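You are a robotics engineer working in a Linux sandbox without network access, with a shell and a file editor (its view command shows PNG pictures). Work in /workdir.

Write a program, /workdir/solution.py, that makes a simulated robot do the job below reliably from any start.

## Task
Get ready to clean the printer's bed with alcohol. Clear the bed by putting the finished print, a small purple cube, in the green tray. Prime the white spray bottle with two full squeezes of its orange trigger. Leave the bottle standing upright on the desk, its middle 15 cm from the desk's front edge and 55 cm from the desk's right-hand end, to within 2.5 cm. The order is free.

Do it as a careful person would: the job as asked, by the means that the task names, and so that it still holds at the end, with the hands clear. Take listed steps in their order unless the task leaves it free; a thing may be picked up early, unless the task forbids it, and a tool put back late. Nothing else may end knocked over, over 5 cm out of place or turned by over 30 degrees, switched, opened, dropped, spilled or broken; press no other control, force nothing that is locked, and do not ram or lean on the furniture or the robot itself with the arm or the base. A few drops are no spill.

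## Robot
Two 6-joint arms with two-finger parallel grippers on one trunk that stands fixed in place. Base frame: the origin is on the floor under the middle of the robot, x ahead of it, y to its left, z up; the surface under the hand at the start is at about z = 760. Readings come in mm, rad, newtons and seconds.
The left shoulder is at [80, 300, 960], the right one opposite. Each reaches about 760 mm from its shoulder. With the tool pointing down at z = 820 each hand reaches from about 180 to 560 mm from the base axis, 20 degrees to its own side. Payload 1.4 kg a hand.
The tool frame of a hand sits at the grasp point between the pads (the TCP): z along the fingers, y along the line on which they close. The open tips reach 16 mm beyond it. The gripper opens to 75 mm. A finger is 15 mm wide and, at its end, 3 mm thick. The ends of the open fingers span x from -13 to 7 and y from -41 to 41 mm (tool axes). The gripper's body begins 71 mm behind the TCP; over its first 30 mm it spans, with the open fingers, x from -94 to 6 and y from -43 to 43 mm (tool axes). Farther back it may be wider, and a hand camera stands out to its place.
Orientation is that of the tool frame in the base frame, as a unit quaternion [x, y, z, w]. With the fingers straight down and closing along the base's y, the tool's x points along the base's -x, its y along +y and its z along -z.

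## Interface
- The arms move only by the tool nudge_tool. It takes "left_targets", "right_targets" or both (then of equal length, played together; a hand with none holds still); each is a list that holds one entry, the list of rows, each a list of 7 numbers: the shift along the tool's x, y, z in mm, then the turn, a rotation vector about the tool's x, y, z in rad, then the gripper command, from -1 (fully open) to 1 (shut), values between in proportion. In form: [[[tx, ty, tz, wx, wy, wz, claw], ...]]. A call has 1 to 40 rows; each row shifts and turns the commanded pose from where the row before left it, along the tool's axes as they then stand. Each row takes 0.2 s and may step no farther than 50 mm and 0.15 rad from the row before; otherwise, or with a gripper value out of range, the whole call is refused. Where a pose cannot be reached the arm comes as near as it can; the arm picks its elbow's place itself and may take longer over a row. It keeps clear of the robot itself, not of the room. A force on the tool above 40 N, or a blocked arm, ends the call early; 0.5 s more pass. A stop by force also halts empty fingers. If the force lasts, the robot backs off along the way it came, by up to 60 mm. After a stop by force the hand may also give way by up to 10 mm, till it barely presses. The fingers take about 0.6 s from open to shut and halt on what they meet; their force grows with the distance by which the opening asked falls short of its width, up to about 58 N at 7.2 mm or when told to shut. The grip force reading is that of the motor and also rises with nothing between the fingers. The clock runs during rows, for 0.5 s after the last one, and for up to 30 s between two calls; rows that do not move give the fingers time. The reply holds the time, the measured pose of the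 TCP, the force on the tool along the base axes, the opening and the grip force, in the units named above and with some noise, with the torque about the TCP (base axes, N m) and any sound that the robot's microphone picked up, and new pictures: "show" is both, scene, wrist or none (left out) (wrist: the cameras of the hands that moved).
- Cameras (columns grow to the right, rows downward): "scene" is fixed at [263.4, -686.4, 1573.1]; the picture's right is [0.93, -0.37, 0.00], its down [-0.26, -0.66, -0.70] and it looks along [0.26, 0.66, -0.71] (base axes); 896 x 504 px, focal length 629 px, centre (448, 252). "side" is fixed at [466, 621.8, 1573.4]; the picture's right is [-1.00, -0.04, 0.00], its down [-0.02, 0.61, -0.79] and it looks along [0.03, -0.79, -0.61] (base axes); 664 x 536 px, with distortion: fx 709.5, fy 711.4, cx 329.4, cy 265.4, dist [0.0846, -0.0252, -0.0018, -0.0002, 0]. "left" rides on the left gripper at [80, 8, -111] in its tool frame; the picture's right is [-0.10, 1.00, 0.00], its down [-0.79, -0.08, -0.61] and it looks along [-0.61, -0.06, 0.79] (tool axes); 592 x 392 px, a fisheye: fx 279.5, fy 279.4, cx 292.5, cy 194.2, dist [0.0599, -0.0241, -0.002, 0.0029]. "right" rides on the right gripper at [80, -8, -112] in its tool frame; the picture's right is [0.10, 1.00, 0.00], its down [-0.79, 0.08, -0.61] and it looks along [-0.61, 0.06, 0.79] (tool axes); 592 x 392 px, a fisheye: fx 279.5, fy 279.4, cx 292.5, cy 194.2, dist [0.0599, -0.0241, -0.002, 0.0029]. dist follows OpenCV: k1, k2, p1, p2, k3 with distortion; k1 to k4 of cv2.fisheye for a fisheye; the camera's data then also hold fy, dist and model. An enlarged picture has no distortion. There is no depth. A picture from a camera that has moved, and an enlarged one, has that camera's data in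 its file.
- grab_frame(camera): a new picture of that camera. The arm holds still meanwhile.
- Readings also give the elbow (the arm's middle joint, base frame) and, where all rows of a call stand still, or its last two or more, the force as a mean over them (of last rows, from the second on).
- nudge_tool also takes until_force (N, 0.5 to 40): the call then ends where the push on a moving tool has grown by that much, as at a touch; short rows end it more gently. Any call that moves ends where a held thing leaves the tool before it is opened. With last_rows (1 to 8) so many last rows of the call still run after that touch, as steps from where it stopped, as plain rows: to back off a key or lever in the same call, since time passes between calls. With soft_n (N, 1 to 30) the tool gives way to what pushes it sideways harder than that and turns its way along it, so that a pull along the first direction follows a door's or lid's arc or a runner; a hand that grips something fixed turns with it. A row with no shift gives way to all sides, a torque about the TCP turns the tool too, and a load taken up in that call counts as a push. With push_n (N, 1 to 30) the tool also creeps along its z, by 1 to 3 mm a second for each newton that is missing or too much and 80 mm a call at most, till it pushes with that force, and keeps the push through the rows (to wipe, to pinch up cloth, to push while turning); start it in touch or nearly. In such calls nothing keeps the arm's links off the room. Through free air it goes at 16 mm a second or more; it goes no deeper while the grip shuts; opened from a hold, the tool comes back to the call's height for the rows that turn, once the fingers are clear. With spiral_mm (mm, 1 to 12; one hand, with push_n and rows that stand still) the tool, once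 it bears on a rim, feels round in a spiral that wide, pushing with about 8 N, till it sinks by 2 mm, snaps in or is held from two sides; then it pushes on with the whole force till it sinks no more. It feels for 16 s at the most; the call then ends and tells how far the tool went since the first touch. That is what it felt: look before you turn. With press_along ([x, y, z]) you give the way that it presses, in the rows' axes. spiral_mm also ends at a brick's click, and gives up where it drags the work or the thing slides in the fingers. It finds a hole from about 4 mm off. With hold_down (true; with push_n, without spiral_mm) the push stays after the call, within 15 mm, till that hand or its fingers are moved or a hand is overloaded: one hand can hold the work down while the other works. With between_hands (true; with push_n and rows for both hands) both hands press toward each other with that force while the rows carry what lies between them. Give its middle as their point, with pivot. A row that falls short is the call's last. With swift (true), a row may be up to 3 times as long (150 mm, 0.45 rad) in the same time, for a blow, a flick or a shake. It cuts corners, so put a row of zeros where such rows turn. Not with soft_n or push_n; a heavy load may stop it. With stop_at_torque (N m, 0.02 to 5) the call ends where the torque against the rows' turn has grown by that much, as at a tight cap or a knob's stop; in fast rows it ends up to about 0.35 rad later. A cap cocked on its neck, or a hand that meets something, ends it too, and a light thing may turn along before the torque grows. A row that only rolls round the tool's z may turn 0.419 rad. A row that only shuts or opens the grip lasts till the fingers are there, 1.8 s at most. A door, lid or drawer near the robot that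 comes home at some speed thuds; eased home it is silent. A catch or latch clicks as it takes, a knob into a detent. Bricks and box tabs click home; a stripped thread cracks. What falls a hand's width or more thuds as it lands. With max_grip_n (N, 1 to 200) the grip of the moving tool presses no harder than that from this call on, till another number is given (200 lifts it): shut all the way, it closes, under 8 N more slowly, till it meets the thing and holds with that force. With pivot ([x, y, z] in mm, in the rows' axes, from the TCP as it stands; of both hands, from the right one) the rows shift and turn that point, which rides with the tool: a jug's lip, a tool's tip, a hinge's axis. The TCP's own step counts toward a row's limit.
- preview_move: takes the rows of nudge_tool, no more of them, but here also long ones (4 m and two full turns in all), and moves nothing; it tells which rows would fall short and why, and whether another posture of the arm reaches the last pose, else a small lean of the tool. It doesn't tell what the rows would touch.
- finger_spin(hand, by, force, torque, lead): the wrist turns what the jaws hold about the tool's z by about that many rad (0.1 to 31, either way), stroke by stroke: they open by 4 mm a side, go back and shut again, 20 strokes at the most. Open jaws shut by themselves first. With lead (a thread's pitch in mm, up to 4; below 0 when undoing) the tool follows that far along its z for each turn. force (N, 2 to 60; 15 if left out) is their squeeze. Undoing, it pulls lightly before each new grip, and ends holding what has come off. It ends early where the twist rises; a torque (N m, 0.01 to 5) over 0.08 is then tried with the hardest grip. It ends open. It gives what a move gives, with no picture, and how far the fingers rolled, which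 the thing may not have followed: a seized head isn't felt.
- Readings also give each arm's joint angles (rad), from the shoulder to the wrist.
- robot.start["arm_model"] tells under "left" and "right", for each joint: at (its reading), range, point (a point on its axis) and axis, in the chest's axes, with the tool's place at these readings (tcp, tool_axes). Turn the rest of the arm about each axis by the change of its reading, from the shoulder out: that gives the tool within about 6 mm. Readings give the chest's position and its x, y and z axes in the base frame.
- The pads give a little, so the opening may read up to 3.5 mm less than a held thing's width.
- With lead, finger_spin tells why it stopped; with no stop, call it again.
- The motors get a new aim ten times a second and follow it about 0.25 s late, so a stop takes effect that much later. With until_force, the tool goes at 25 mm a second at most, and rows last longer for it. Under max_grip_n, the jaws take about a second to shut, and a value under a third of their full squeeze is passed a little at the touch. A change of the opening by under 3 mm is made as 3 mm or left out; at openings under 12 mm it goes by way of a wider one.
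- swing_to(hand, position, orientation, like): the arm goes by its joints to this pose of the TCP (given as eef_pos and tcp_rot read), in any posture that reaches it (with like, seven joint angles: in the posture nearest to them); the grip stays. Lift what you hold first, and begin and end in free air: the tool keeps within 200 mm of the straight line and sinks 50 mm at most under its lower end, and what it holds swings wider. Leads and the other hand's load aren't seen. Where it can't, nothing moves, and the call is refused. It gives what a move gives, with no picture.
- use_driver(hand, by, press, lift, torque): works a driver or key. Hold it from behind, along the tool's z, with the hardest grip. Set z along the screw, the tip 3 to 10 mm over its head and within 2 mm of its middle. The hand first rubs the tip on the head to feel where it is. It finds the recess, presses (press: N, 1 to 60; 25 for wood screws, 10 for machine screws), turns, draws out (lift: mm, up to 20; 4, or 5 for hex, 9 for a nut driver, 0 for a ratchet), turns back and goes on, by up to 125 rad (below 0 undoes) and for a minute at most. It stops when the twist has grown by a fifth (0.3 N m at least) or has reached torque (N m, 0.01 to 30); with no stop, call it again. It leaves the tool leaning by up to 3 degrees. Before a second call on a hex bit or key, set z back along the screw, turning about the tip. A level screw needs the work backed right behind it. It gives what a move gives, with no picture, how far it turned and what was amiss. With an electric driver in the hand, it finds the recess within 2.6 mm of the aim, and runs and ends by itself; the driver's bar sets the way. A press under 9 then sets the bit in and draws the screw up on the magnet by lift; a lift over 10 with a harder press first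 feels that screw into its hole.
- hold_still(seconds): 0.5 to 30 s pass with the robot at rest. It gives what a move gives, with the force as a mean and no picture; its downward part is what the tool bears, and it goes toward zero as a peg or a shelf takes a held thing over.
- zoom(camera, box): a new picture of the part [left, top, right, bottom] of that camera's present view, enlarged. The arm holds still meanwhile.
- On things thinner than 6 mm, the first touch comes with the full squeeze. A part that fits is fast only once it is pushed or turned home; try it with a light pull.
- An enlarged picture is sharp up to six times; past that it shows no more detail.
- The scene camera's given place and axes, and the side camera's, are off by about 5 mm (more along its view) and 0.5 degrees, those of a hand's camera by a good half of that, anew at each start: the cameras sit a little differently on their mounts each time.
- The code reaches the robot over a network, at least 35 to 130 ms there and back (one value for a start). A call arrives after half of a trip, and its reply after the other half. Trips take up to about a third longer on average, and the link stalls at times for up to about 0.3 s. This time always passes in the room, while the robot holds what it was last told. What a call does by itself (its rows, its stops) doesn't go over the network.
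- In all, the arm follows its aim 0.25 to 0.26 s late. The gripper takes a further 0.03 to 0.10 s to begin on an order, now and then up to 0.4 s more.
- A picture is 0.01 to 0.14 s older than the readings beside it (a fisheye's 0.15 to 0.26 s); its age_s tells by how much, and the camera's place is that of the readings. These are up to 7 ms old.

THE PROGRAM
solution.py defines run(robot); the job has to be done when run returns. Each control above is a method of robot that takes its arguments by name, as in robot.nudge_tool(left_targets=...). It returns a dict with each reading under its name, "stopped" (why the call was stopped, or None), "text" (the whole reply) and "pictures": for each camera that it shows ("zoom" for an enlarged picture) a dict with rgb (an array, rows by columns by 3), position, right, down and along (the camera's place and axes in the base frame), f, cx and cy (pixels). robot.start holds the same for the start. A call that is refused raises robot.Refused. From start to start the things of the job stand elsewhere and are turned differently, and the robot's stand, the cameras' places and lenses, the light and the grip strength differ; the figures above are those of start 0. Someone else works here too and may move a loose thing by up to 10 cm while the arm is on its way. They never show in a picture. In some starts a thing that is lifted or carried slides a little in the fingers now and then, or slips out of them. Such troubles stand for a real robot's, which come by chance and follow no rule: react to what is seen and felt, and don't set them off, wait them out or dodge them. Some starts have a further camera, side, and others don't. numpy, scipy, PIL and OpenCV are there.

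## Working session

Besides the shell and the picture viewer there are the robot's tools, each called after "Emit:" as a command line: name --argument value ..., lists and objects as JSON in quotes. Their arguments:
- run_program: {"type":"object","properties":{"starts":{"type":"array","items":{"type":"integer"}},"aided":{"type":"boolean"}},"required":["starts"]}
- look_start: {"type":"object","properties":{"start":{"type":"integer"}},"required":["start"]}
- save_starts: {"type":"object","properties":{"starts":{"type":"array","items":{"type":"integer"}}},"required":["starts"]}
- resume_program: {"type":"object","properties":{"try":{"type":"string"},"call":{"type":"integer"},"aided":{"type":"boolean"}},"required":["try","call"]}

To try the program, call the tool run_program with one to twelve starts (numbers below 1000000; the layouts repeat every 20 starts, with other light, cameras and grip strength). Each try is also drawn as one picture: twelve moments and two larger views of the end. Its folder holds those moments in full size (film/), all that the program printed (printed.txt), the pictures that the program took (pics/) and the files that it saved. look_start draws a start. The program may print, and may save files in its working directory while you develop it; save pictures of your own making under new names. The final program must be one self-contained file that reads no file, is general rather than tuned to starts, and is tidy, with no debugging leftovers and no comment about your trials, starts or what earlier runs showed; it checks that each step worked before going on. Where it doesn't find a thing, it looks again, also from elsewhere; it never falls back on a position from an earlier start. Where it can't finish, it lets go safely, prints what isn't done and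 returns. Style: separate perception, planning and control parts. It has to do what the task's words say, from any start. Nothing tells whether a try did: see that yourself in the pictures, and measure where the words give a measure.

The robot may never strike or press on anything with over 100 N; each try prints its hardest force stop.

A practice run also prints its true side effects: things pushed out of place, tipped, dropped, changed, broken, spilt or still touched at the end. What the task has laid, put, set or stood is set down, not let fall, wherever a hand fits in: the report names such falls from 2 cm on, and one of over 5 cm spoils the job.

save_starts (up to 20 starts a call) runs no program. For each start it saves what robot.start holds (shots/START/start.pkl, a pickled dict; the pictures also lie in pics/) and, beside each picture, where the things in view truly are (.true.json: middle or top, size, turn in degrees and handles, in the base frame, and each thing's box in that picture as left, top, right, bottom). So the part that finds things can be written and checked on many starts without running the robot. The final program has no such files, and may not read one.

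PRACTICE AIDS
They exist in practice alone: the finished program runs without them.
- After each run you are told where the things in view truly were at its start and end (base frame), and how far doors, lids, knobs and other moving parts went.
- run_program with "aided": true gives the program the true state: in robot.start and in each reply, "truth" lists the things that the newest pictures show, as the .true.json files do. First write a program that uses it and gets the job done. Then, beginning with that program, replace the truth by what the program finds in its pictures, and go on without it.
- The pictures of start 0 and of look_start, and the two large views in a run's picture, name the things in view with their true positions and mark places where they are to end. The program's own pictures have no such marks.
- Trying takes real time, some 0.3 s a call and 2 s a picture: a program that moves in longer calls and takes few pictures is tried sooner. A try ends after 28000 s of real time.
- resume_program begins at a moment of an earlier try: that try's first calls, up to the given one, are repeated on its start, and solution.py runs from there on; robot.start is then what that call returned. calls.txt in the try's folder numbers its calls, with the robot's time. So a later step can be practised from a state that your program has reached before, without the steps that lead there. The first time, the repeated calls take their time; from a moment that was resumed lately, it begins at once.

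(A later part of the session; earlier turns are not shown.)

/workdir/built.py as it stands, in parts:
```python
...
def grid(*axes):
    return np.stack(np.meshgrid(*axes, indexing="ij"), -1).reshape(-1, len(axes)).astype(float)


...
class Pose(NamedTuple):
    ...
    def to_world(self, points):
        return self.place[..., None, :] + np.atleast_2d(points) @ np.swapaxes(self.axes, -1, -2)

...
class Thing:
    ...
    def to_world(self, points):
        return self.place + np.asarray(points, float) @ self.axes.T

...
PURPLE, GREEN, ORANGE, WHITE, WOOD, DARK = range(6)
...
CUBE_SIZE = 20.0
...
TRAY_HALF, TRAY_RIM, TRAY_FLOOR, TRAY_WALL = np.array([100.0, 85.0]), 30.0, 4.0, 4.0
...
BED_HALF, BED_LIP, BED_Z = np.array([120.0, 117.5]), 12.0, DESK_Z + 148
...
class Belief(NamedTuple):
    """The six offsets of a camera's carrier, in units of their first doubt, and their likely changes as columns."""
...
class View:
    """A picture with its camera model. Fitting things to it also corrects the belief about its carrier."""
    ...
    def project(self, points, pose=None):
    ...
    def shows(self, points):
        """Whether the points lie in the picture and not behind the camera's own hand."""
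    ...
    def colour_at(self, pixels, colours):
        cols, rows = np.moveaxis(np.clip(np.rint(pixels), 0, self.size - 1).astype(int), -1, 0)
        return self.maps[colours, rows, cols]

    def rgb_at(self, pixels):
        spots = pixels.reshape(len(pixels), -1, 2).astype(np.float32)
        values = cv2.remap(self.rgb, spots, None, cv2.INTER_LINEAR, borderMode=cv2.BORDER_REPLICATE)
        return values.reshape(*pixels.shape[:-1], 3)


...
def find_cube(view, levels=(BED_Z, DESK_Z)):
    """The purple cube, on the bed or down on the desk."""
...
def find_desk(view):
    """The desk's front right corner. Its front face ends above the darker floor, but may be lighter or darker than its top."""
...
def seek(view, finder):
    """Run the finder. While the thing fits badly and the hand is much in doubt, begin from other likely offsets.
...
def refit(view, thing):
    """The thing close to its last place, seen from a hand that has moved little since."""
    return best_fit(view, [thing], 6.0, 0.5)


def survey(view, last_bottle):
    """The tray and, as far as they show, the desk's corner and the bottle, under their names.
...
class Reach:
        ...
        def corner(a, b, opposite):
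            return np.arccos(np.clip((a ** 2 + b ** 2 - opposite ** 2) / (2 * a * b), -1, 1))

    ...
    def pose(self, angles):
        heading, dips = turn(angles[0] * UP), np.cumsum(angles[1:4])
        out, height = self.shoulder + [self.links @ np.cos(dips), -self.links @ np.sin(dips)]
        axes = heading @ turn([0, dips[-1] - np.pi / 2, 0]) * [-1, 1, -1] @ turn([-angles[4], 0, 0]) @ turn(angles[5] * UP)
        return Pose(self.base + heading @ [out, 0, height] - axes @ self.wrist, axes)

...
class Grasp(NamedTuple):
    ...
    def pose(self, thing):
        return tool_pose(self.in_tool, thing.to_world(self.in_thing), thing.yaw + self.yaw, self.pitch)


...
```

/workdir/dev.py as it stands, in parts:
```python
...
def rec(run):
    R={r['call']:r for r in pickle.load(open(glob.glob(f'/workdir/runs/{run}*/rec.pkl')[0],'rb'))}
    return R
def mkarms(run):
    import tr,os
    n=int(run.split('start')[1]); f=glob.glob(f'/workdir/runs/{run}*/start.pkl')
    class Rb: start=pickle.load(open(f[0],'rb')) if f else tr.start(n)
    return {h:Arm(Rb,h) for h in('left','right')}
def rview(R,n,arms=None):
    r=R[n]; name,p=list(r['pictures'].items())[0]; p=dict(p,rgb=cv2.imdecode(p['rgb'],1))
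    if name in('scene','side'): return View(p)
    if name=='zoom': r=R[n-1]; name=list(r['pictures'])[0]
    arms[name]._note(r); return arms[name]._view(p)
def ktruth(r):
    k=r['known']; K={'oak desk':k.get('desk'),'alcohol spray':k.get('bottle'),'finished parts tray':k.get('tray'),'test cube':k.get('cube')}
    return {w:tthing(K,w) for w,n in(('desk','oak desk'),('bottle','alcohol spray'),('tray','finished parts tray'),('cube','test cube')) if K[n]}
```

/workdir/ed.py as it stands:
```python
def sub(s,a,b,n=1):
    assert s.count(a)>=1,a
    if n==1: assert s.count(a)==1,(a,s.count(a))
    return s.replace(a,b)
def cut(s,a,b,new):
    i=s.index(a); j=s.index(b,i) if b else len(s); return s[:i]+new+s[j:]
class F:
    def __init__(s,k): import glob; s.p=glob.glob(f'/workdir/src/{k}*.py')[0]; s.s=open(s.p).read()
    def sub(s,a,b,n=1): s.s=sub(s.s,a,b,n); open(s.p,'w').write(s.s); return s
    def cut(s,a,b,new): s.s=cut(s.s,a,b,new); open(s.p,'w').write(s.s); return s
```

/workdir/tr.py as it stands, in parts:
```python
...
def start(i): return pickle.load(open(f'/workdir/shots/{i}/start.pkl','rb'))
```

View /tmp/v.png

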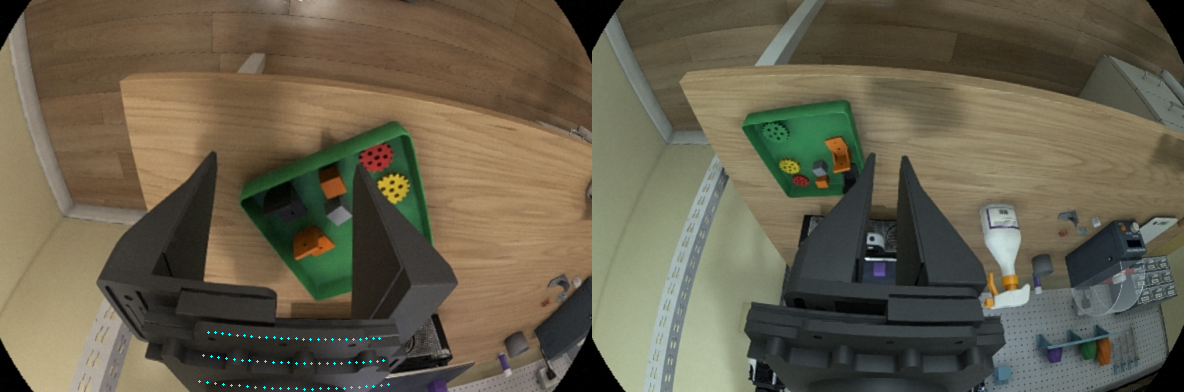

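```bash
cd /workdir && python - <<'E'
from ed import F
b=F('b')
b.sub('''    def __init__(self, picture, carrier=None, belief=Belief(), mount=np.zeros(3)):
        self.rgb = picture["rgb"].astype(np.float32)
''','''    def __init__(self, picture, carrier=None, belief=Belief(), mount=np.zeros(3), gains=np.ones(3)):
        self.rgb = (picture["rgb"] * gains).astype(np.float32)
''')
b.sub("np.clip(np.minimum(r - g, 0.6 * (b - g)), 0.02, 0.3) / 0.2,","np.clip(np.minimum(r - g + 0.08, 0.6 * (b - g)), 0.02, 0.3) / 0.2,")
b.sub('''def find_mount(view):''','''def find_gains(view):
    """Factors for red, green and blue that take out a hand camera's colour cast, by the grey of its gripper."""
    seen = view.rgb_at(view.project(view.pose.to_world(GRIPPER_PATCH))).mean(0) + 1
    return GRIPPER_TINT * seen[1] / seen


def find_mount(view):''')
b.sub('''def find_desk(view):
    """The desk's front right corner. Its front face ends above the darker floor, but may be lighter or darker than its top."""
''','''def find_desk(view, tray):
    """The desk's front right corner, which lies beyond the tray.

    Its front face ends above the darker floor, but may be lighter or darker than its top.
    """
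''')
b.sub("& (xs[:, None] < front + 300) & (ys < -200)","& (xs[:, None] < front + 300) & (ys < min(-200, tray.place[1] - TRAY_HALF.min()))")
b.sub("find_desk(view)], reach)","find_desk(view, tray)], reach)")
a=F('a')
a.sub('''# A finger's inner and outer edge''','''# Points on the side of the gripper's body that faces its camera, and the tint that it commonly shows.
GRIPPER_PATCH, GRIPPER_TINT = grid([6], np.arange(-24, 25, 2), np.arange(-94, -73)), np.array([1.05, 1.0, 0.92])
# A finger's inner and outer edge''')
d=F('d')
d.sub("self.belief, self.mount, self.claw, self.clicks = Belief(), None, -1.0, 0","self.belief, self.mount, self.gains, self.claw, self.clicks = Belief(), None, None, -1.0, 0")
d.sub('''        if self.mount is None:
            self.mount = find_mount(View(picture, carrier))
        return View(picture, carrier, self.belief, np.zeros(3) if self.mount is None else self.mount)
''','''        if self.gains is None:
            self.gains = find_gains(View(picture, carrier))
        if self.mount is None:
            self.mount = find_mount(View(picture, carrier))
        return View(picture, carrier, self.belief, np.zeros(3) if self.mount is None else self.mount, self.gains)
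''')
E
cat > t71.py <<'E'
from dev import *
import os,re
from multiprocessing import Pool
def one(run):
    R=rec(run); arms=mkarms(run); L=open(f'runs/{run}/dbg.txt').read(); o=dict(run=run,gain=arms['right'].gains[0])
    n=int(re.findall(r'\[(\d+)\] find_desk',L)[0]); v=rview(R,n,arms); K=ktruth(R[n]); f=survey(v,None); B=v.belief
    l=np.log(cv2.GaussianBlur(v.rgb,(0,0),1)+10)
    if 'desk' in f:
        o['desk']=(*((f['desk'].place-f['tray'].place)-(K['desk'].place-K['tray'].place))[:2],f['desk'].match,f['tray'].match,f['bottle'].match if 'bottle' in f else 0)
        P=f['desk'].to_world(np.r_[grid([15],np.arange(20,700,10),[0]),grid(np.arange(10,300,5),[12],[0])]); P=P[v.shows(P)]
        c=np.log(v.rgb_at(v.project(P))+10); o['wood']=(np.percentile(c[:,0]-c[:,1],15),np.percentile(c[:,0]-c[:,2],15))
    arms['right'].belief=Belief(B.offsets)
    ns=[int(x) for x in re.findall(r'\[(\d+)\] fit cube',L)] or {'027_start61':[13],'027_start60':[12]}[run]
    v=rview(R,ns[0],arms); c=seek(v,lambda v: find_cube(v,[BED_Z])); T=ktruth(R[ns[0]])['cube']
    if c: o['cube']=(np.linalg.norm(c.place-T.place),c.match,np.median(v.colour_at(v.project(c.to_world(grid((-5,0,5),(-5,0,5),(5,10,15)))),PURPLE)))
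    o['tray']=[]
    for n,s in re.findall(r'\[(\d+)\] shows_cube_in (\w+)',L):
        n=int(n)
        if any(s==t[0] for t in o['tray']): continue
        w=rview(R,n-1,arms); t=seek(w,find_tray); keep=arms['right'].belief; arms['right'].belief=w.belief
        v=rview(R,n,arms); arms['right'].belief=keep; t=refit(v,t) or t
        xs,ys=(np.arange(TRAY_WALL-h,h-TRAY_WALL) for h in TRAY_HALF); sp=t.to_world(grid(xs,ys,[TRAY_FLOOR+CUBE_SIZE]))
        m=(v.colour_at(v.project(sp),PURPLE)*v.shows(sp)).reshape(len(xs),len(ys)); m=ndimage.grey_opening(m,(5,5))
        o['tray'].append((s,np.sort(m.ravel())[-120],np.percentile(v.colour_at(v.project(sp),GREEN),35)))
    return o
if __name__=='__main__':
    runs=[f.split('/')[-2] for f in sorted(glob.glob('runs/02[24567]*/start.pkl'))]
    seen={r.split('_')[1]:r for r in runs}
    with Pool(2) as p: O=p.map(one,list(seen.values()),1)
    print(len(O),'no desk',[o['run'] for o in O if 'desk' not in o],'no cube',[o['run'] for o in O if 'cube' not in o])
    np.set_printoptions(precision=2,suppress=True)
    for k in 'desk','wood','cube':
        A=np.array([o[k] for o in O if k in o]); print(k,'mean',A.mean(0),'min',A.min(0),'max',A.max(0))
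    print('desk matches',np.sort([o['desk'][2] for o in O if 'desk' in o])[:8])
    for s in 'True','False':
        A=np.array([t[1:] for o in O for t in o['tray'] if t[0]==s]); print('in tray',s,len(A),'purple',np.sort(A[:,0])[[0,1,2,-2,-1]],'green',np.sort(A[:,1])[[0,1,2,-1]])
    print([ (o['run'],np.array(o['desk']),np.array(o['cube'])) for o in O if o['run'] in('027_start60','027_start61')])
E
time OMP_NUM_THREADS=1 python t71.py
```

```text
39 no desk [] no cube []
desk mean [-0.69 -0.44  0.87  0.97  0.74] min [-23.67  -4.97   0.79   0.9    0.  ] max [13.05  6.32  0.96  1.    0.98]
wood mean [0.19 0.49] min [0.11 0.38] max [0.23 0.57]
cube mean [6.59 0.99 1.43] min [1.63 0.91 1.24] max [15.38  1.    1.5 ]
desk matches [0.79 0.8  0.81 0.81 0.81 0.81 0.84 0.84]
in tray True 37 purple [1.35 1.37 1.37 1.5  1.5 ] green [1.15 1.2  1.2  1.2 ]
in tray False 39 purple [0.1  0.1  0.1  0.21 0.21] green [1.2 1.2 1.2 1.2]
[('027_start60', array([-0.49, -0.06,  0.84,  0.98,  0.98]), array([3.69, 1.  , 1.36])), ('027_start61', array([-0.93, -2.45,  0.87,  0.96,  0.  ]), array([4.09, 1.  , 1.3 ]))]
real	2m30.025s
user	4m16.135s
sys	0m33.909s
```

```bash
cd /workdir && ls && wc -l src/*.py && cat src/a_head.py && cat src/c_plan.py
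```

```text
__pycache__
built.py
col.pkl
dev.py
dev_old2.py
drop.py
e1.py
e2.py
e3.py
e4.py
e70.py
ed.py
exp.py
lib.py
mk.sh
mkset.py
offs.pkl
pics
runs
set2.pkl
set3.pkl
shots
show.py
sol_dev_027.py
solution.py
sq.sh
src
src_old1
src_old2
src_old3
src_old4
src_old5
src_old6
start0
summ.py
t1.py
t10.py
t11.py
t12.py
t13.py
t14.py
t15.py
t16.py
t17.py
t18.py
t19.py
t2.py
t20.py
t21.py
t22.py
t23.py
t24.py
t25.py
t26.py
t27.py
t28.py
t29.py
t3.py
t30.py
t31.py
t32.py
t33.py
t34.py
t35.py
t36.py
t4.py
t40.py
t41.py
t42.py
t43.py
t44.py
t5.py
t50.py
t51.py
t52.py
t53.py
t54.py
t55.py
t56.py
t57.py
t58.py
t59.py
t6.py
t60.py
t61.py
t62.py
t63.py
t64.py
t65.py
t66.py
t67.py
t68.py
t69.py
t7.py
t70.py
t71.py
t8.py
t9.py
tr.py
v.png
wrap.py
x1.py
  267 src/a_head.py
  511 src/b_percep.py
  355 src/c_plan.py
  196 src/d_control.py
  321 src/e_job.py
 1650 total
"""Clear the printer's bed, stand the spray bottle in its place and prime it.

Lengths are in mm and angles in rad, in the robot's base frame unless stated.
The parts below are: shapes, perception, planning, control and the job itself.
"""
from contextlib import contextmanager, suppress
from dataclasses import dataclass, replace
from typing import Callable, NamedTuple

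import cv2
import numpy as np
from scipy import ndimage
from scipy.linalg import sqrtm
from scipy.spatial import ConvexHull
from scipy.spatial.transform import Rotation

DEG = np.pi / 180
UP = np.array([0.0, 0.0, 1.0])

DESK_Z, DESK_THICKNESS = 760.0, 26.0
GOAL_FROM_FRONT, GOAL_FROM_RIGHT, GOAL_TOLERANCE = 150.0, 550.0, 25.0
SQUEEZES = 2


class Setback(Exception):
    """A step did not go as planned and has to be begun anew. It uses up so much of the step's patience."""
    cost = 1


class Missing(Setback):
    """A thing was not found although it was looked for all over the desk."""
    cost = 4


# =============================================================================
# Shapes: the sizes of the things and of the hand, as convex parts
# =============================================================================

def turn(vector):
    return cv2.Rodrigues(np.asarray(vector, float))[0]


def turn_vector(matrix):
    return Rotation.from_matrix(matrix).as_rotvec()


def unit(vectors):
    return vectors / (np.linalg.norm(vectors, axis=-1, keepdims=True) + 1e-12)


def wrap(angle, period=2 * np.pi):
    return (angle + period / 2) % period - period / 2


def grid(*axes):
    return np.stack(np.meshgrid(*axes, indexing="ij"), -1).reshape(-1, len(axes)).astype(float)


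def lathe(*rings):
    """Corners of an upright body from its rings: height, middle's x, half length, half width."""
    a = np.linspace(0, 2 * np.pi, 24, endpoint=False)
    return np.vstack([np.c_[x + rx * np.cos(a), ry * np.sin(a), np.full(24, z)] for z, x, rx, ry in rings])


def plate(profile, half_width):
    """Corners of a plate from its profile in x and z."""
    return np.array([(x, side * half_width, z) for x, z in profile for side in (-1, 1)], float)


def rounded_rectangle(halves, radius, height):
    a = np.linspace(0, np.pi / 2, 4)
    arc = halves - radius + radius * np.c_[np.cos(a), np.sin(a)]
    return np.array([(*(corner * signs), height) for corner in arc for signs in grid((-1, 1), (-1, 1))])


class Pose(NamedTuple):
    """A place and axes (as columns) of the tool, or a row of such."""
    place: np.ndarray
    axes: np.ndarray

    def moved(self, shift):
        return Pose(self.place + shift, self.axes)

    def to_world(self, points):
        return self.place[..., None, :] + np.atleast_2d(points) @ np.swapaxes(self.axes, -1, -2)

    def to_own(self, point):
        return (point - self.place) @ self.axes


class Part:
    """A convex piece of one colour. Its weight says how far its outline is trusted."""

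    def __init__(self, corners, colour=None, weight=1.0):
        self.corners, self.colour, self.weight = np.asarray(corners, float), colour, weight
        self.planes = np.unique(ConvexHull(self.corners).equations.round(6), axis=0)

    def entry(self, eye, rays, pad=0.0):
        """How far each ray runs before it enters the part; infinite where it misses."""
        slope = rays @ self.planes[:, :3].T + 1e-12
        reach = (pad - self.planes[:, 3] - self.planes[:, :3] @ eye) / slope
        near = np.where(slope < 0, reach, 0).max(-1)
        far = np.where(slope > 0, reach, np.inf).min(-1)
        return np.where(near < far, near, np.inf)

    def rim(self, eye, spacing):
        """Points along the outline as seen from the eye, and their outward normals."""
        axis = unit(self.corners.mean(0) - eye)
        first = unit(np.cross(axis, [0.36, 0.48, 0.8]))
        seen = (self.corners - eye) @ np.c_[first, np.cross(axis, first), axis]
        flat = 1000 * seen[:, :2] / np.maximum(seen[:, 2:], 1.0)
        order = cv2.convexHull(flat.astype(np.float32), returnPoints=False).ravel()
        starts = self.corners[order]
        sides = np.roll(starts, -1, 0) - starts
        normals = unit(np.cross(sides, starts - eye))
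        normals *= -np.sign(normals @ axis)[:, None]
        lengths = np.linalg.norm(np.cross(sides, unit(starts + sides / 2 - eye)), axis=1)
        ends = np.cumsum(lengths)
        along = np.arange(spacing / 2, ends[-1], spacing)
        side = np.searchsorted(ends, along)
        share = 1 - (ends[side] - along) / lengths[side]
        return starts[side] + share[:, None] * sides[side], normals[side]


@dataclass(frozen=True)
class Shape:
    """Parts, and the spacing of points along their outline."""
    parts: tuple
    spacing: float

    def outline(self, eye):
        """Visible outline points in the shape's own frame: places, normals, colours, weights."""
        found = []
        for part in self.parts:
            if not part.weight:
                continue
            points, normals = part.rim(eye, self.spacing)
            rays = unit(points + 0.8 * normals - eye)
            ranges = np.linalg.norm(points - eye, axis=1)
            keep = np.ones(len(points), bool)
            for other in self.parts:
                if other is not part:
                    entry = other.entry(eye, rays)
                    keep &= np.isinf(entry) if other.colour == part.colour else entry > ranges - 1
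            count = keep.sum()
            found.append((points[keep], normals[keep], np.full(count, part.colour), np.full(count, part.weight)))
        return [np.concatenate(column) for column in zip(*found)]


@dataclass(frozen=True)
class Edges:
    """Straight edges of furniture that stands square to the robot: start, end and count of points.

    Seen from above, the colour lies to the right of each edge.
    """
    colour: int
    lines: tuple

    def outline(self, eye):
        points = np.vstack([np.linspace(*line) for line in self.lines])
        ways = np.vstack([[np.subtract(end, start)] * count for start, end, count in self.lines])
        return points, unit(np.cross(ways, points - eye)), np.full(len(points), self.colour), np.ones(len(points))


@dataclass(frozen=True)
class Thing:
    """A shape standing upright: the middle of its foot, its turn, the height of what it
    stands on, and the share of its outline that a picture bore out."""
    shape: Shape | Edges
    place: np.ndarray
    yaw: float = 0.0
    level: float = DESK_Z
    match: float = 0.0

    @property
    def axes(self):
        return turn(self.yaw * UP)

    def to_world(self, points):
        return self.place + np.asarray(points, float) @ self.axes.T

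    def to_own(self, points):
        return (np.asarray(points, float) - self.place) @ self.axes


PURPLE, GREEN, ORANGE, WHITE, WOOD, DARK = range(6)

# From the desk's front right corner: the lower edge of its top's front face, and its right-hand end.
DESK = Edges(WOOD, (((0, 20, -DESK_THICKNESS), (0, 740, -DESK_THICKNESS), 90), ((330, 0, 0), (10, 0, 0), 54)))

CUBE_SIZE = 20.0
CUBE = Shape((Part(grid((-10, 10), (-10, 10), (0, CUBE_SIZE)), PURPLE),), 1.2)

TRAY_HALF, TRAY_RIM, TRAY_FLOOR, TRAY_WALL = np.array([100.0, 85.0]), 30.0, 4.0, 4.0
TRAY_PARTS_TOP = 40.0
TRAY_CORNERS = np.vstack([rounded_rectangle(TRAY_HALF - 2.2, 7, 0), rounded_rectangle(TRAY_HALF - 0.2, 8, TRAY_RIM)])
TRAY = Shape((Part(TRAY_CORNERS, GREEN),), 5.0)

BED_HALF, BED_LIP, BED_Z = np.array([120.0, 117.5]), 12.0, DESK_Z + 148
BED_CORNERS = np.array([(0.3, -1, 0), (-1, -1, 0), (-1, 1, 0), (0.3, 1, 0)]) * [*BED_HALF, 0]
BED = Edges(DARK, tuple(zip(BED_CORNERS, BED_CORNERS[1:], (26, 40, 26))))

# The bottle's x runs from its axis toward the nozzle.
BOTTLE_HEIGHT, BOTTLE_MIDDLE = 225.0, np.array([7.0, 0.0, 0.0])
COLLAR_RADIUS, COLLAR_Z = 16.5, 173.0
TRIGGER_PIVOT, TRIGGER_FRONT, TRIGGER_STROKE = np.array([36.5, 0.0, 203.0]), 47.0, 20 * DEG
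BOTTLE_TRUNK = (
    Part(lathe((164, 0, 16.5, 16.5), (182, 0, 16.5, 16.5)), ORANGE),
    Part(lathe((182, 0, 11, 11), (195, 0, 11, 11)), ORANGE),
    Part(lathe((134, -0.5, 14, 14), (164, -0.5, 14, 14)), WHITE, 0.5),
    Part(lathe((0, -3, 33, 23.5), (6, -3.5, 41.5, 26.5), (79.5, -2.5, 41.5, 26.5), (91, -2.5, 38, 25),
               (138, -0.5, 14, 14)), WHITE, 0.5),
)
BOTTLE_HEAD = (
    Part(plate([(45, 207), (59, 207), (59, 221), (45, 221)], 7.7), ORANGE),
    Part(plate([(-16.5, 193), (12, 195), (45, 204), (45, 223.5), (43.5, 225), (-18, 225), (-29, 219.5)], 11), WHITE, 0.5),
    Part(plate([(-39.5, 188), (-34, 182.7), (-16.5, 193), (-29, 219.5)], 11), WHITE, 0.5),
)
TRIGGER = (
    plate([(32, 201), (41.4, 201), (47, 175), (41, 175)], 6.5),
    plate([(41, 175), (47, 175), (43.4, 156), (38.7, 156)], 6.5),
)


def trigger_parts(pulled):
    swing = turn([0, pulled, 0])
    return tuple(Part(TRIGGER_PIVOT + (piece - TRIGGER_PIVOT) @ swing.T, ORANGE) for piece in TRIGGER)


BOTTLE = Shape(BOTTLE_TRUNK + BOTTLE_HEAD + trigger_parts(0.0), 2.5)

FULL_OPENING = 75.0
CAMERA_IN_TOOL, CAMERA_TILT = np.array([80.0, 0.0, -111.0]), 37.7 * DEG
# Sections of a finger in the tool's frame: z, the x of its slanted edge, its thickness.
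FINGER_SECTIONS = ((16, -5.5, 3), (-12, -30, 7), (-33, -50, 16), (-45, -65, 22), (-55, -95, 27), (-72, -95, 27))
FINGER_BACK = 6.5
# Points on the side of the gripper's body that faces its camera, and the tint that it commonly shows.
GRIPPER_PATCH, GRIPPER_TINT = grid([6], np.arange(-24, 25, 2), np.arange(-94, -73)), np.array([1.05, 1.0, 0.92])
# A finger's inner and outer edge as its hand's camera sees them; y counts from the pad.
FINGER_EDGES = (((-7.6, -0.1, 11.2), (-18.1, -0.1, -0.8), (-40.0, 1.5, -24.8)),
                ((7.9, 2.0, 11.2), (7.9, 6.4, -13.5), (7.9, 19.4, -44.8)))


def hand_parts(opening):
    """The fingers and the gripper's body in the tool's frame."""
    parts = [Part(grid((-97, 6), (-48, 48), (-100, -68))), Part(grid((-73, -15), (-29, 29), (-200, -100)))]
    for side in (-1, 1):
        for sections in (FINGER_SECTIONS[:3], FINGER_SECTIONS[2:]):
            parts.append(Part([(x, side * (opening / 2 + y), z) for z, edge, thick in sections
                               for x in (FINGER_BACK, edge) for y in (0, thick)]))
    return parts


def hand_spheres(opening):
    """Spheres that cover the hand, as middle and radius in the tool's frame: the fingers' and the rest."""
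    depths, edges, thicknesses = np.array(FINGER_SECTIONS[::-1], float).T
    fingers = []
    for z in np.arange(14, -60, -9):
        edge, thick = np.interp(z, depths, edges), np.interp(z, depths, thicknesses)
        for x, side in grid(np.linspace(edge + thick / 2, FINGER_BACK - thick / 2, 3), (-1, 1)):
            fingers.append((x, side * (opening + thick) / 2, z, 0.6 * thick))
    body = grid((-80, -45, -11), (-31, 0, 31), [-85], [20])
    wrist = np.vstack([grid([-44], [0], (-125, -165, -205), [32]), [-108, 0, -170, 42]])
    camera = np.vstack([grid((15, 35, 55), [0], [-116], [12]), grid([84], (-8, 8), [-121], [18])])
    return np.array(fingers), np.vstack([body, wrist, camera])


# =============================================================================
# Planning: reach, clearance, paths, vantage points and grasps
# =============================================================================

def tool_pose(point, at, yaw, pitch):
    """The poses that put a point of the tool at a place, pointing along yaw and dipping by pitch."""
    angles = np.stack(np.broadcast_arrays(yaw, pitch - np.pi / 2), -1)
    axes = Rotation.from_euler("ZY", angles).as_matrix() * [-1, 1, -1]
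    return Pose(at - axes @ point, axes)


def between(start, end, shares):
    swing = turn_vector(start.axes.T @ end.axes)
    shares = np.asarray(shares, float)[:, None]
    return Pose(start.place + shares * (end.place - start.place),
                start.axes @ Rotation.from_rotvec(shares * swing).as_matrix())


def distance(start, end, radius=200.0):
    """How far apart two poses are: the shift, or the turn's sweep at that radius if it is more."""
    return max(np.linalg.norm(end.place - start.place), radius * np.linalg.norm(turn_vector(start.axes.T @ end.axes)))


def turn_from(before, after):
    """The least turn between two measurements of a thing. The cube and the tray look the same from several sides."""
    return wrap(after.yaw - before.yaw, {CUBE: np.pi / 2, TRAY: np.pi}.get(before.shape, 2 * np.pi))


def change(before, after):
    """How far apart two measurements of a thing are: the shift, or the sweep of its turn."""
    radius = {CUBE: 50, TRAY: 130}.get(before.shape, 100)
    return max(np.linalg.norm(after.place - before.place), radius * abs(turn_from(before, after)))


def hops(*points):
    """Poses a short step apart along straight lines through these."""
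    for start, end in zip(points, points[1:]):
        count = 1 + int(np.linalg.norm(end.place - start.place) / 16)
        yield from map(Pose, *between(start, end, np.arange(1, count + 1) / count))


class Reach:
    """An arm's geometry, from the robot's own model of its joints."""

    def __init__(self, model, chest):
        self.base, shoulder, _, elbow, bend, swivel, roll = np.array(model["point"]) + chest
        tool = Pose(np.array(model["tcp"]) + chest, np.array(model["tool_axes"]).T)
        wrist = roll + tool.axes[:, 2] * ((swivel - roll) @ tool.axes[:, 2])
        self.wrist = tool.to_own(wrist)
        self.shoulder = np.array([np.linalg.norm((shoulder - self.base)[:2]), (shoulder - self.base)[2]])
        self.links = np.linalg.norm(np.diff([shoulder, elbow, bend, wrist], axis=0), axis=1)
        joints = [0, 1, 3, 4, 5, 6]
        self.limits = np.array(model["range"])[joints] + (self.angles(tool) - np.array(model["at"])[joints])[:, None]

    def _solve(self, pose):
        upper, fore, hand = self.links
        wrist = pose.to_world(self.wrist)[..., 0, :] - self.base
        out = unit(wrist * [1, 1, 0])
        side, along = np.cross(UP, out), pose.axes[..., 2]
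        aslant = (along * side).sum(-1)
        pointing = unit(along - aslant[..., None] * side)
        span = wrist - hand * pointing - self.shoulder[0] * out - self.shoulder[1] * UP
        length = np.linalg.norm(span, axis=-1)

        def dip(vector):
            return np.arctan2(-vector[..., 2], (vector * out).sum(-1))

        def corner(a, b, opposite):
            return np.arccos(np.clip((a ** 2 + b ** 2 - opposite ** 2) / (2 * a * b), -1, 1))

        shoulder, elbow = dip(span) - corner(upper, length, fore), np.pi - corner(upper, fore, length)
        hinge = (np.cross(side, pointing)[..., None] * pose.axes).sum(-2)
        angles = [np.arctan2(out[..., 1], out[..., 0]), shoulder, elbow, wrap(dip(pointing) - shoulder - elbow),
                  np.arcsin(aslant), np.arctan2(-hinge[..., 1], hinge[..., 0])]
        return np.stack(angles, -1), upper + fore - length

    def angles(self, pose):
        """The six joints' angles for these poses, counted from the arm's plane and the level."""
        return self._solve(pose)[0]

    def pose(self, angles):
        heading, dips = turn(angles[0] * UP), np.cumsum(angles[1:4])
        out, height = self.shoulder + [self.links @ np.cos(dips), -self.links @ np.sin(dips)]
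        axes = heading @ turn([0, dips[-1] - np.pi / 2, 0]) * [-1, 1, -1] @ turn([-angles[4], 0, 0]) @ turn(angles[5] * UP)
        return Pose(self.base + heading @ [out, 0, height] - axes @ self.wrist, axes)

    def margin(self, pose, offsets):
        """How far within reach the poses are, in mm, truly and as the joints read with these offsets.

        A joint's room counts by its sweep at the hand.
        """
        angles, spare = self._solve(pose)
        read = angles - offsets
        room = np.minimum(np.minimum(angles, read) - self.limits[:, 0], self.limits[:, 1] - np.maximum(angles, read))
        read_spare = self.links[:2].sum() * read[..., 2] * np.abs(read[..., 2]) / 8
        return np.minimum(np.minimum(spare, read_spare), 150 * room.min(-1))

    def modes(self, pose):
        """As columns, the joints' steps that turn the tool about each axis, and shift it along each."""
        steps = 1e-4 * np.eye(6)
        moved = Pose(pose.place + steps[:, 3:], Rotation.from_rotvec(steps[:, :3]).as_matrix() @ pose.axes)
        return (self.angles(moved) - self.angles(pose)).T / 1e-4

    def levers(self, angles):
        """How fast the TCP rises with each joint, in m per rad."""
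        return np.array([self.pose(angles + 1e-3 * step).place[2] for step in np.eye(6)]) - self.pose(angles).place[2]

    def covers(self, point):
        """Whether the point is near enough for the hand to get to it, pointing level."""
        return np.linalg.norm((point - self.base)[:2]) < self.shoulder[0] + self.links.sum() + np.linalg.norm(self.wrist) + 30

    def bearing(self, point):
        return float(np.arctan2(*(point - self.base)[1::-1]))


def box_distance(points, low, high):
    beyond = np.maximum(np.array(low) - points, points - np.array(high))
    return np.linalg.norm(np.maximum(beyond, 0), axis=-1) + np.minimum(beyond.max(-1), 0)


@dataclass
class World:
    """What is known of the workplace so far."""
    desk: Thing | None = None
    bed: Thing | None = None
    tray: Thing | None = None
    tray_room: np.ndarray | None = None
    bottle: Thing | None = None
    cube: Thing | None = None

    def note(self, **things):
        """Take in new measurements, with their frames turned least, since maps and grasps ride on these."""
        for name, thing in things.items():
            known = getattr(self, name)
            setattr(self, name, replace(thing, yaw=known.yaw + turn_from(known, thing)) if known else thing)

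    @property
    def goal(self):
        return self.desk.to_world([GOAL_FROM_FRONT, GOAL_FROM_RIGHT, 0])

    def way_to_goal(self, bottle):
        return (self.goal - bottle.to_world(BOTTLE_MIDDLE)) * [1, 1, 0]

    def tray_distance(self, points):
        """Distance to the tray's walls and to what lies in it."""
        own = self.tray.to_own(points)
        outside = box_distance(own[..., :2], -TRAY_HALF, TRAY_HALF)
        walls = np.maximum(np.abs(outside + TRAY_WALL / 2) - TRAY_WALL / 2, own[..., 2] - TRAY_RIM)
        room = np.maximum(outside, 0)
        if self.tray_room is not None:
            cells = np.rint(np.clip(own[..., :2], -TRAY_HALF, TRAY_HALF) + TRAY_HALF).astype(int)
            room = np.hypot(room, self.tray_room[cells[..., 0], cells[..., 1]])
        return np.minimum(walls, np.maximum(room, own[..., 2] - TRAY_PARTS_TOP))

    def distance(self, points):
        """Distance from points to the nearest known obstacle."""
        found = [points[..., 2] - DESK_Z]
        if self.desk:
            found = [box_distance(self.desk.to_own(points), (0, 0, -DESK_Z), (900, 1900, 0))]
        for thing, boxes in (self.bed, PRINTER_BOXES), (self.bottle, BOTTLE_BOXES):
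            if thing:
                found += [box_distance(thing.to_own(points), *box) for box in boxes]
        if self.tray:
            found.append(self.tray_distance(points))
        return np.min(found, axis=0)

    def clearance(self, pose, opening, floor=None):
        """The hand's distance from all obstacles at these poses; its fingers may come down to a floor."""
        fingers, rest = hand_spheres(opening)
        fingers = np.vstack([fingers, [*CUBE_IN_TOOL, 0.7 * CUBE_SIZE]])
        middles = pose.to_world(fingers[:, :3])
        if floor is not None:
            middles[..., 2] = np.maximum(middles[..., 2], floor + fingers[:, 3] + AMPLE_CLEARANCE)
        middles = np.concatenate([middles, pose.to_world(rest[:, :3])], -2)
        return (self.distance(middles) - np.r_[fingers[:, 3], rest[:, 3]]).min(-1)


PRINTER_BOXES = (((-122, -118, -55), (120, 118, 0)), ((-45, -150, -150), (300, 160, -35)), ((60, -260, 0), (300, 220, 500)),
                 ((0, -260, 170), (300, 220, 500)))
BOTTLE_BOXES = (((-45, -27, 0), (39, 27, 110)), ((-40, -17, 0), (59, 17, BOTTLE_HEIGHT)))
AMPLE_CLEARANCE, AMPLE_MARGIN = 18.0, 22.0
CUBE_IN_TOOL, CUBE_HOVER, RELEASE_OPENING = np.array([3.0, 0.0, 9.5]), 48.0, 32.0


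def shortfall(values, ample):
    """A cost that is nil for ample values, one at half of that, and steep below."""
    return (2 * np.maximum(ample - values, 0) / ample) ** 3


def plan_path(world, arm, end):
    """Way points from the arm's pose to the end: straight, or by the best single detour."""
    start = arm.pose

    def cost(points):
        total = 0.0
        for a, b in zip([start] + points, points):
            poses = between(a, b, np.linspace(0, 1, 3 + int(distance(a, b) / 15)))
            risk = shortfall(world.clearance(poses, arm.opening), 35.0) + shortfall(arm.margin(poses), 10.0)
            total += distance(a, b) * (1 + 5 * risk.mean())
        return total

    paths = [[end]]
    if cost([end]) > 1.05 * distance(start, end):
        stops = between(start, end, (0, 0.5, 1))
        paths += [[Pose(place + shift, axes), end] for place in stops.place for axes in stops.axes
                  for shift in grid((0, -70, -140), [0], (-60, 0, 60, 130))]
    return min(paths, key=cost)


def rest_pose(world, arm):
    """High over the desk's front edge, where the right hand sees the corner, the tray and the goal."""
    if arm.side == "left":
        return tool_pose(np.zeros(3), np.array([330.0, 270.0, 1060.0]), 0.0, 50 * DEG)
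    camera = world.desk.place + [-150, 320, 340] if world.desk else arm.reach.base + [115, 110, 160]
    return tool_pose(CAMERA_IN_TOOL, camera, 0.0, 72 * DEG)


def search_spots(arm):
    """Places to look at, spread over the arm's side of the desk."""
    spots = np.array([(560, 150), (720, 200), (680, 0), (450, 80), (450, 330), (620, 400)])
    return np.c_[spots * [1, np.sign(arm.reach.base[1])], np.full(len(spots), DESK_Z + 60)]


def best_view(thing):
    """The point to look at, and the range and slope from which the thing is measured best."""
    if thing.shape is TRAY:
        return thing.place, 400, 65 * DEG
    if thing.shape is CUBE:
        return (thing.place - [55, 0, 0], 240, 40 * DEG) if thing.level == BED_Z else (thing.place, 260, 55 * DEG)
    return thing.place + 130 * UP, 330, 25 * DEG


def plan_vantage(world, arm, target, span, slope):
    """A pose whose camera sees the target beside the fingertips, from about that range and slope."""
    ranges, slopes, swerves = grid(span * np.array([0.8, 1, 1.25, 1.6]), np.arange(10, 80, 5) * DEG, (0, -0.3, 0.3)).T
    yaws = arm.reach.bearing(target) + swerves
    rays = np.c_[np.cos(slopes) * np.cos(yaws), np.cos(slopes) * np.sin(yaws), -np.sin(slopes)]
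    poses = tool_pose(CAMERA_IN_TOOL, target - ranges[:, None] * rays, yaws, slopes + CAMERA_TILT - 17 * DEG)
    cost = (3 * np.abs(np.log(ranges / span)) + 3 * np.abs(slopes - slope) + 2 * np.abs(swerves)
            + shortfall(arm.margin(poses), AMPLE_MARGIN) + shortfall(world.clearance(poses, arm.opening), 60.0))
    return Pose(poses.place[cost.argmin()], poses.axes[cost.argmin()])


class Grasp(NamedTuple):
    """A point of the tool, the point of a thing that it is to meet, the tool's yaw from the thing's, and its pitch."""
    in_tool: np.ndarray
    in_thing: np.ndarray
    yaw: float
    pitch: float

    def pose(self, thing):
        return tool_pose(self.in_tool, thing.to_world(self.in_thing), thing.yaw + self.yaw, self.pitch)


def hovering(pose, height=CUBE_HOVER):
    """The pose raised by that much, and drawn back the more the flatter the fingers point."""
    return pose.moved(height * (UP - 0.5 * pose.axes[..., 2] * [1, 1, 0]))


def hover_height(pose, floor):
    """How high to hover. A flat hand's camera hangs below the fingers, and has to look down on the floor all the same."""
    return np.maximum(CUBE_HOVER, floor + CUBE_HOVER - 4 - pose.to_world(CAMERA_IN_TOOL)[..., 0, 2:])


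def descent_cost(world, arm, poses, opening, floor):
    """The cost of coming down to these poses from a hover."""
    stages = [hovering(poses, height) for height in np.linspace(0, hover_height(poses, floor), 4)]
    clearance = np.min([world.clearance(stage, opening, floor) for stage in stages], axis=0)
    margin = np.minimum(arm.margin(stages[0]), arm.margin(stages[-1]))
    return shortfall(clearance, AMPLE_CLEARANCE) + shortfall(margin, AMPLE_MARGIN)


def plan_cube_grasp(world, arm, cube, failed):
    """A grasp across two faces of the cube, as steep as the reach allows, and unlike those that have failed."""
    middle = CUBE_SIZE / 2 * UP
    swerves, pitches = grid(np.arange(-60, 61, 4) * DEG, np.arange(10, 91, 2.5) * DEG).T
    yaws = arm.reach.bearing(cube.place) + swerves
    poses = tool_pose(CUBE_IN_TOOL, cube.to_world(middle), yaws, pitches)
    cost = (descent_cost(world, arm, poses, FULL_OPENING, cube.level) + 1.5 * np.abs(pitches - 75 * DEG)
            + (wrap(yaws - cube.yaw, np.pi / 2) / (25 * DEG)) ** 2 + 0.3 * np.abs(swerves))
    if cost.min() > 12:
        raise Setback("no grasp reaches the cube")
    for grasp in failed:
        cost += 0.6 * np.exp(-(np.hypot(wrap(yaws - cube.yaw - grasp.yaw) / 2, pitches - grasp.pitch) / (6 * DEG)) ** 2)
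    return Grasp(CUBE_IN_TOOL, middle, yaws[cost.argmin()] - cube.yaw, pitches[cost.argmin()])


def plan_cube_drop(world, arm, held):
    """Where and how to set the cube down on the tray's free floor, tilted as little as can be."""
    spots = grid(*(np.arange(22 - half, half - 21, 6) for half in TRAY_HALF), [TRAY_FLOOR + CUBE_SIZE / 2 + 3])
    room = world.tray_distance(world.tray.to_world(spots))
    if room.max() < CUBE_SIZE / 2:
        raise Setback("the tray shows no room for the cube")
    spots, room = spots[room > 0.4 * room.max()], room[room > 0.4 * room.max()]
    best = (np.inf, None)
    for swerve, pitch in grid(np.arange(-45, 46, 15) * DEG, np.arange(40, 91, 7) * DEG):
        yaw = arm.reach.bearing(world.tray.place) + swerve
        poses = tool_pose(CUBE_IN_TOOL, world.tray.to_world(spots), yaw, pitch)
        cost = (descent_cost(world, arm, poses, RELEASE_OPENING, DESK_Z + TRAY_FLOOR) - room / 30
                + ((pitch - held.pitch) / (30 * DEG)) ** 2 + 0.3 * abs(swerve))
        if cost.min() < best[0]:
            best = (cost.min(), Grasp(CUBE_IN_TOOL, spots[cost.argmin()], yaw - world.tray.yaw, pitch))
    return best[1]


class Hold(NamedTuple):
    """A way to take the bottle's neck: a point on the fingers' slanted edge, the point of the bottle that it
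    is to meet, the opening with which the fingers get there, and the turns from square, the best one first."""
    in_tool: np.ndarray
    in_thing: np.ndarray
    opening: float
    swerves: np.ndarray


# To carry, the fingers pass inside the trigger and under the collar. To squeeze, they have to cover
# the trigger's knee, since their edge would wedge its lower part aside, yet stay under the head;
# the finger on the trigger's side reaches a little deeper, so that the bottle can't turn out of them.
CARRY = Hold(np.array([-15.5, 0.0, 3.0]), np.array([0.0, 0.0, 160.0]), 49.0, np.array([0, -4, 4, -8, 8, -12, 12]) * DEG)
SQUEEZE = Hold(np.array([-21.0, 0.0, -2.0]), np.array([(TRIGGER_FRONT - COLLAR_RADIUS) / 2, 0.0, 173.5]), FULL_OPENING,
               np.array([3, 1, 6, 9]) * DEG)
BOTTLE_STAND_OFFS = (90.0, 52.0, 25.0)


def backed_off(pose, length):
    """The pose drawn back level, against the way that the fingers point."""
    return pose.moved(-length * unit(pose.axes[..., 2] * [1, 1, 0]))


def stand_offs(arm, pose):
    """How far short of the grasp the hand halts to look; the farthest halt only where it can be reached."""
    return BOTTLE_STAND_OFFS[int(arm.margin(backed_off(pose, BOTTLE_STAND_OFFS[0])) < 8):]


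def plan_neck_grasp(world, arm, hold, places):
    """A grasp from the side, closing along the nozzle, that serves with the bottle at each of these places."""
    sides, swerves, pitches = grid((-1, 1), hold.swerves, np.arange(0, 31, 2) * DEG).T
    grasps = Grasp(hold.in_tool, hold.in_thing, sides * (90 * DEG + swerves), pitches)
    cost = 2 * np.abs(pitches - 4 * DEG) + 4 * np.abs(swerves - hold.swerves[0])
    for place in places:
        poses = grasps.pose(replace(world.bottle, place=place))
        for stage in poses, backed_off(poses, BOTTLE_STAND_OFFS[1]):
            cost += shortfall(arm.margin(stage), 12.0)
            cost += shortfall(replace(world, bottle=None).clearance(stage, FULL_OPENING), AMPLE_CLEARANCE)
    if cost.min() > 20:
        raise Setback("no grasp reaches the bottle")
    return grasps._replace(yaw=grasps.yaw[cost.argmin()], pitch=pitches[cost.argmin()])


def carry_height(world, end):
    """How high to lift the bottle on its way: just off the desk, or over the tray."""
    feet = np.linspace(world.bottle.place, end, 20) + 10 * UP
    over_tray = world.tray and replace(world, tray_room=None).tray_distance(feet).min() < 50
    return 17.0 + (TRAY_PARTS_TOP if over_tray else 0.0)
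```

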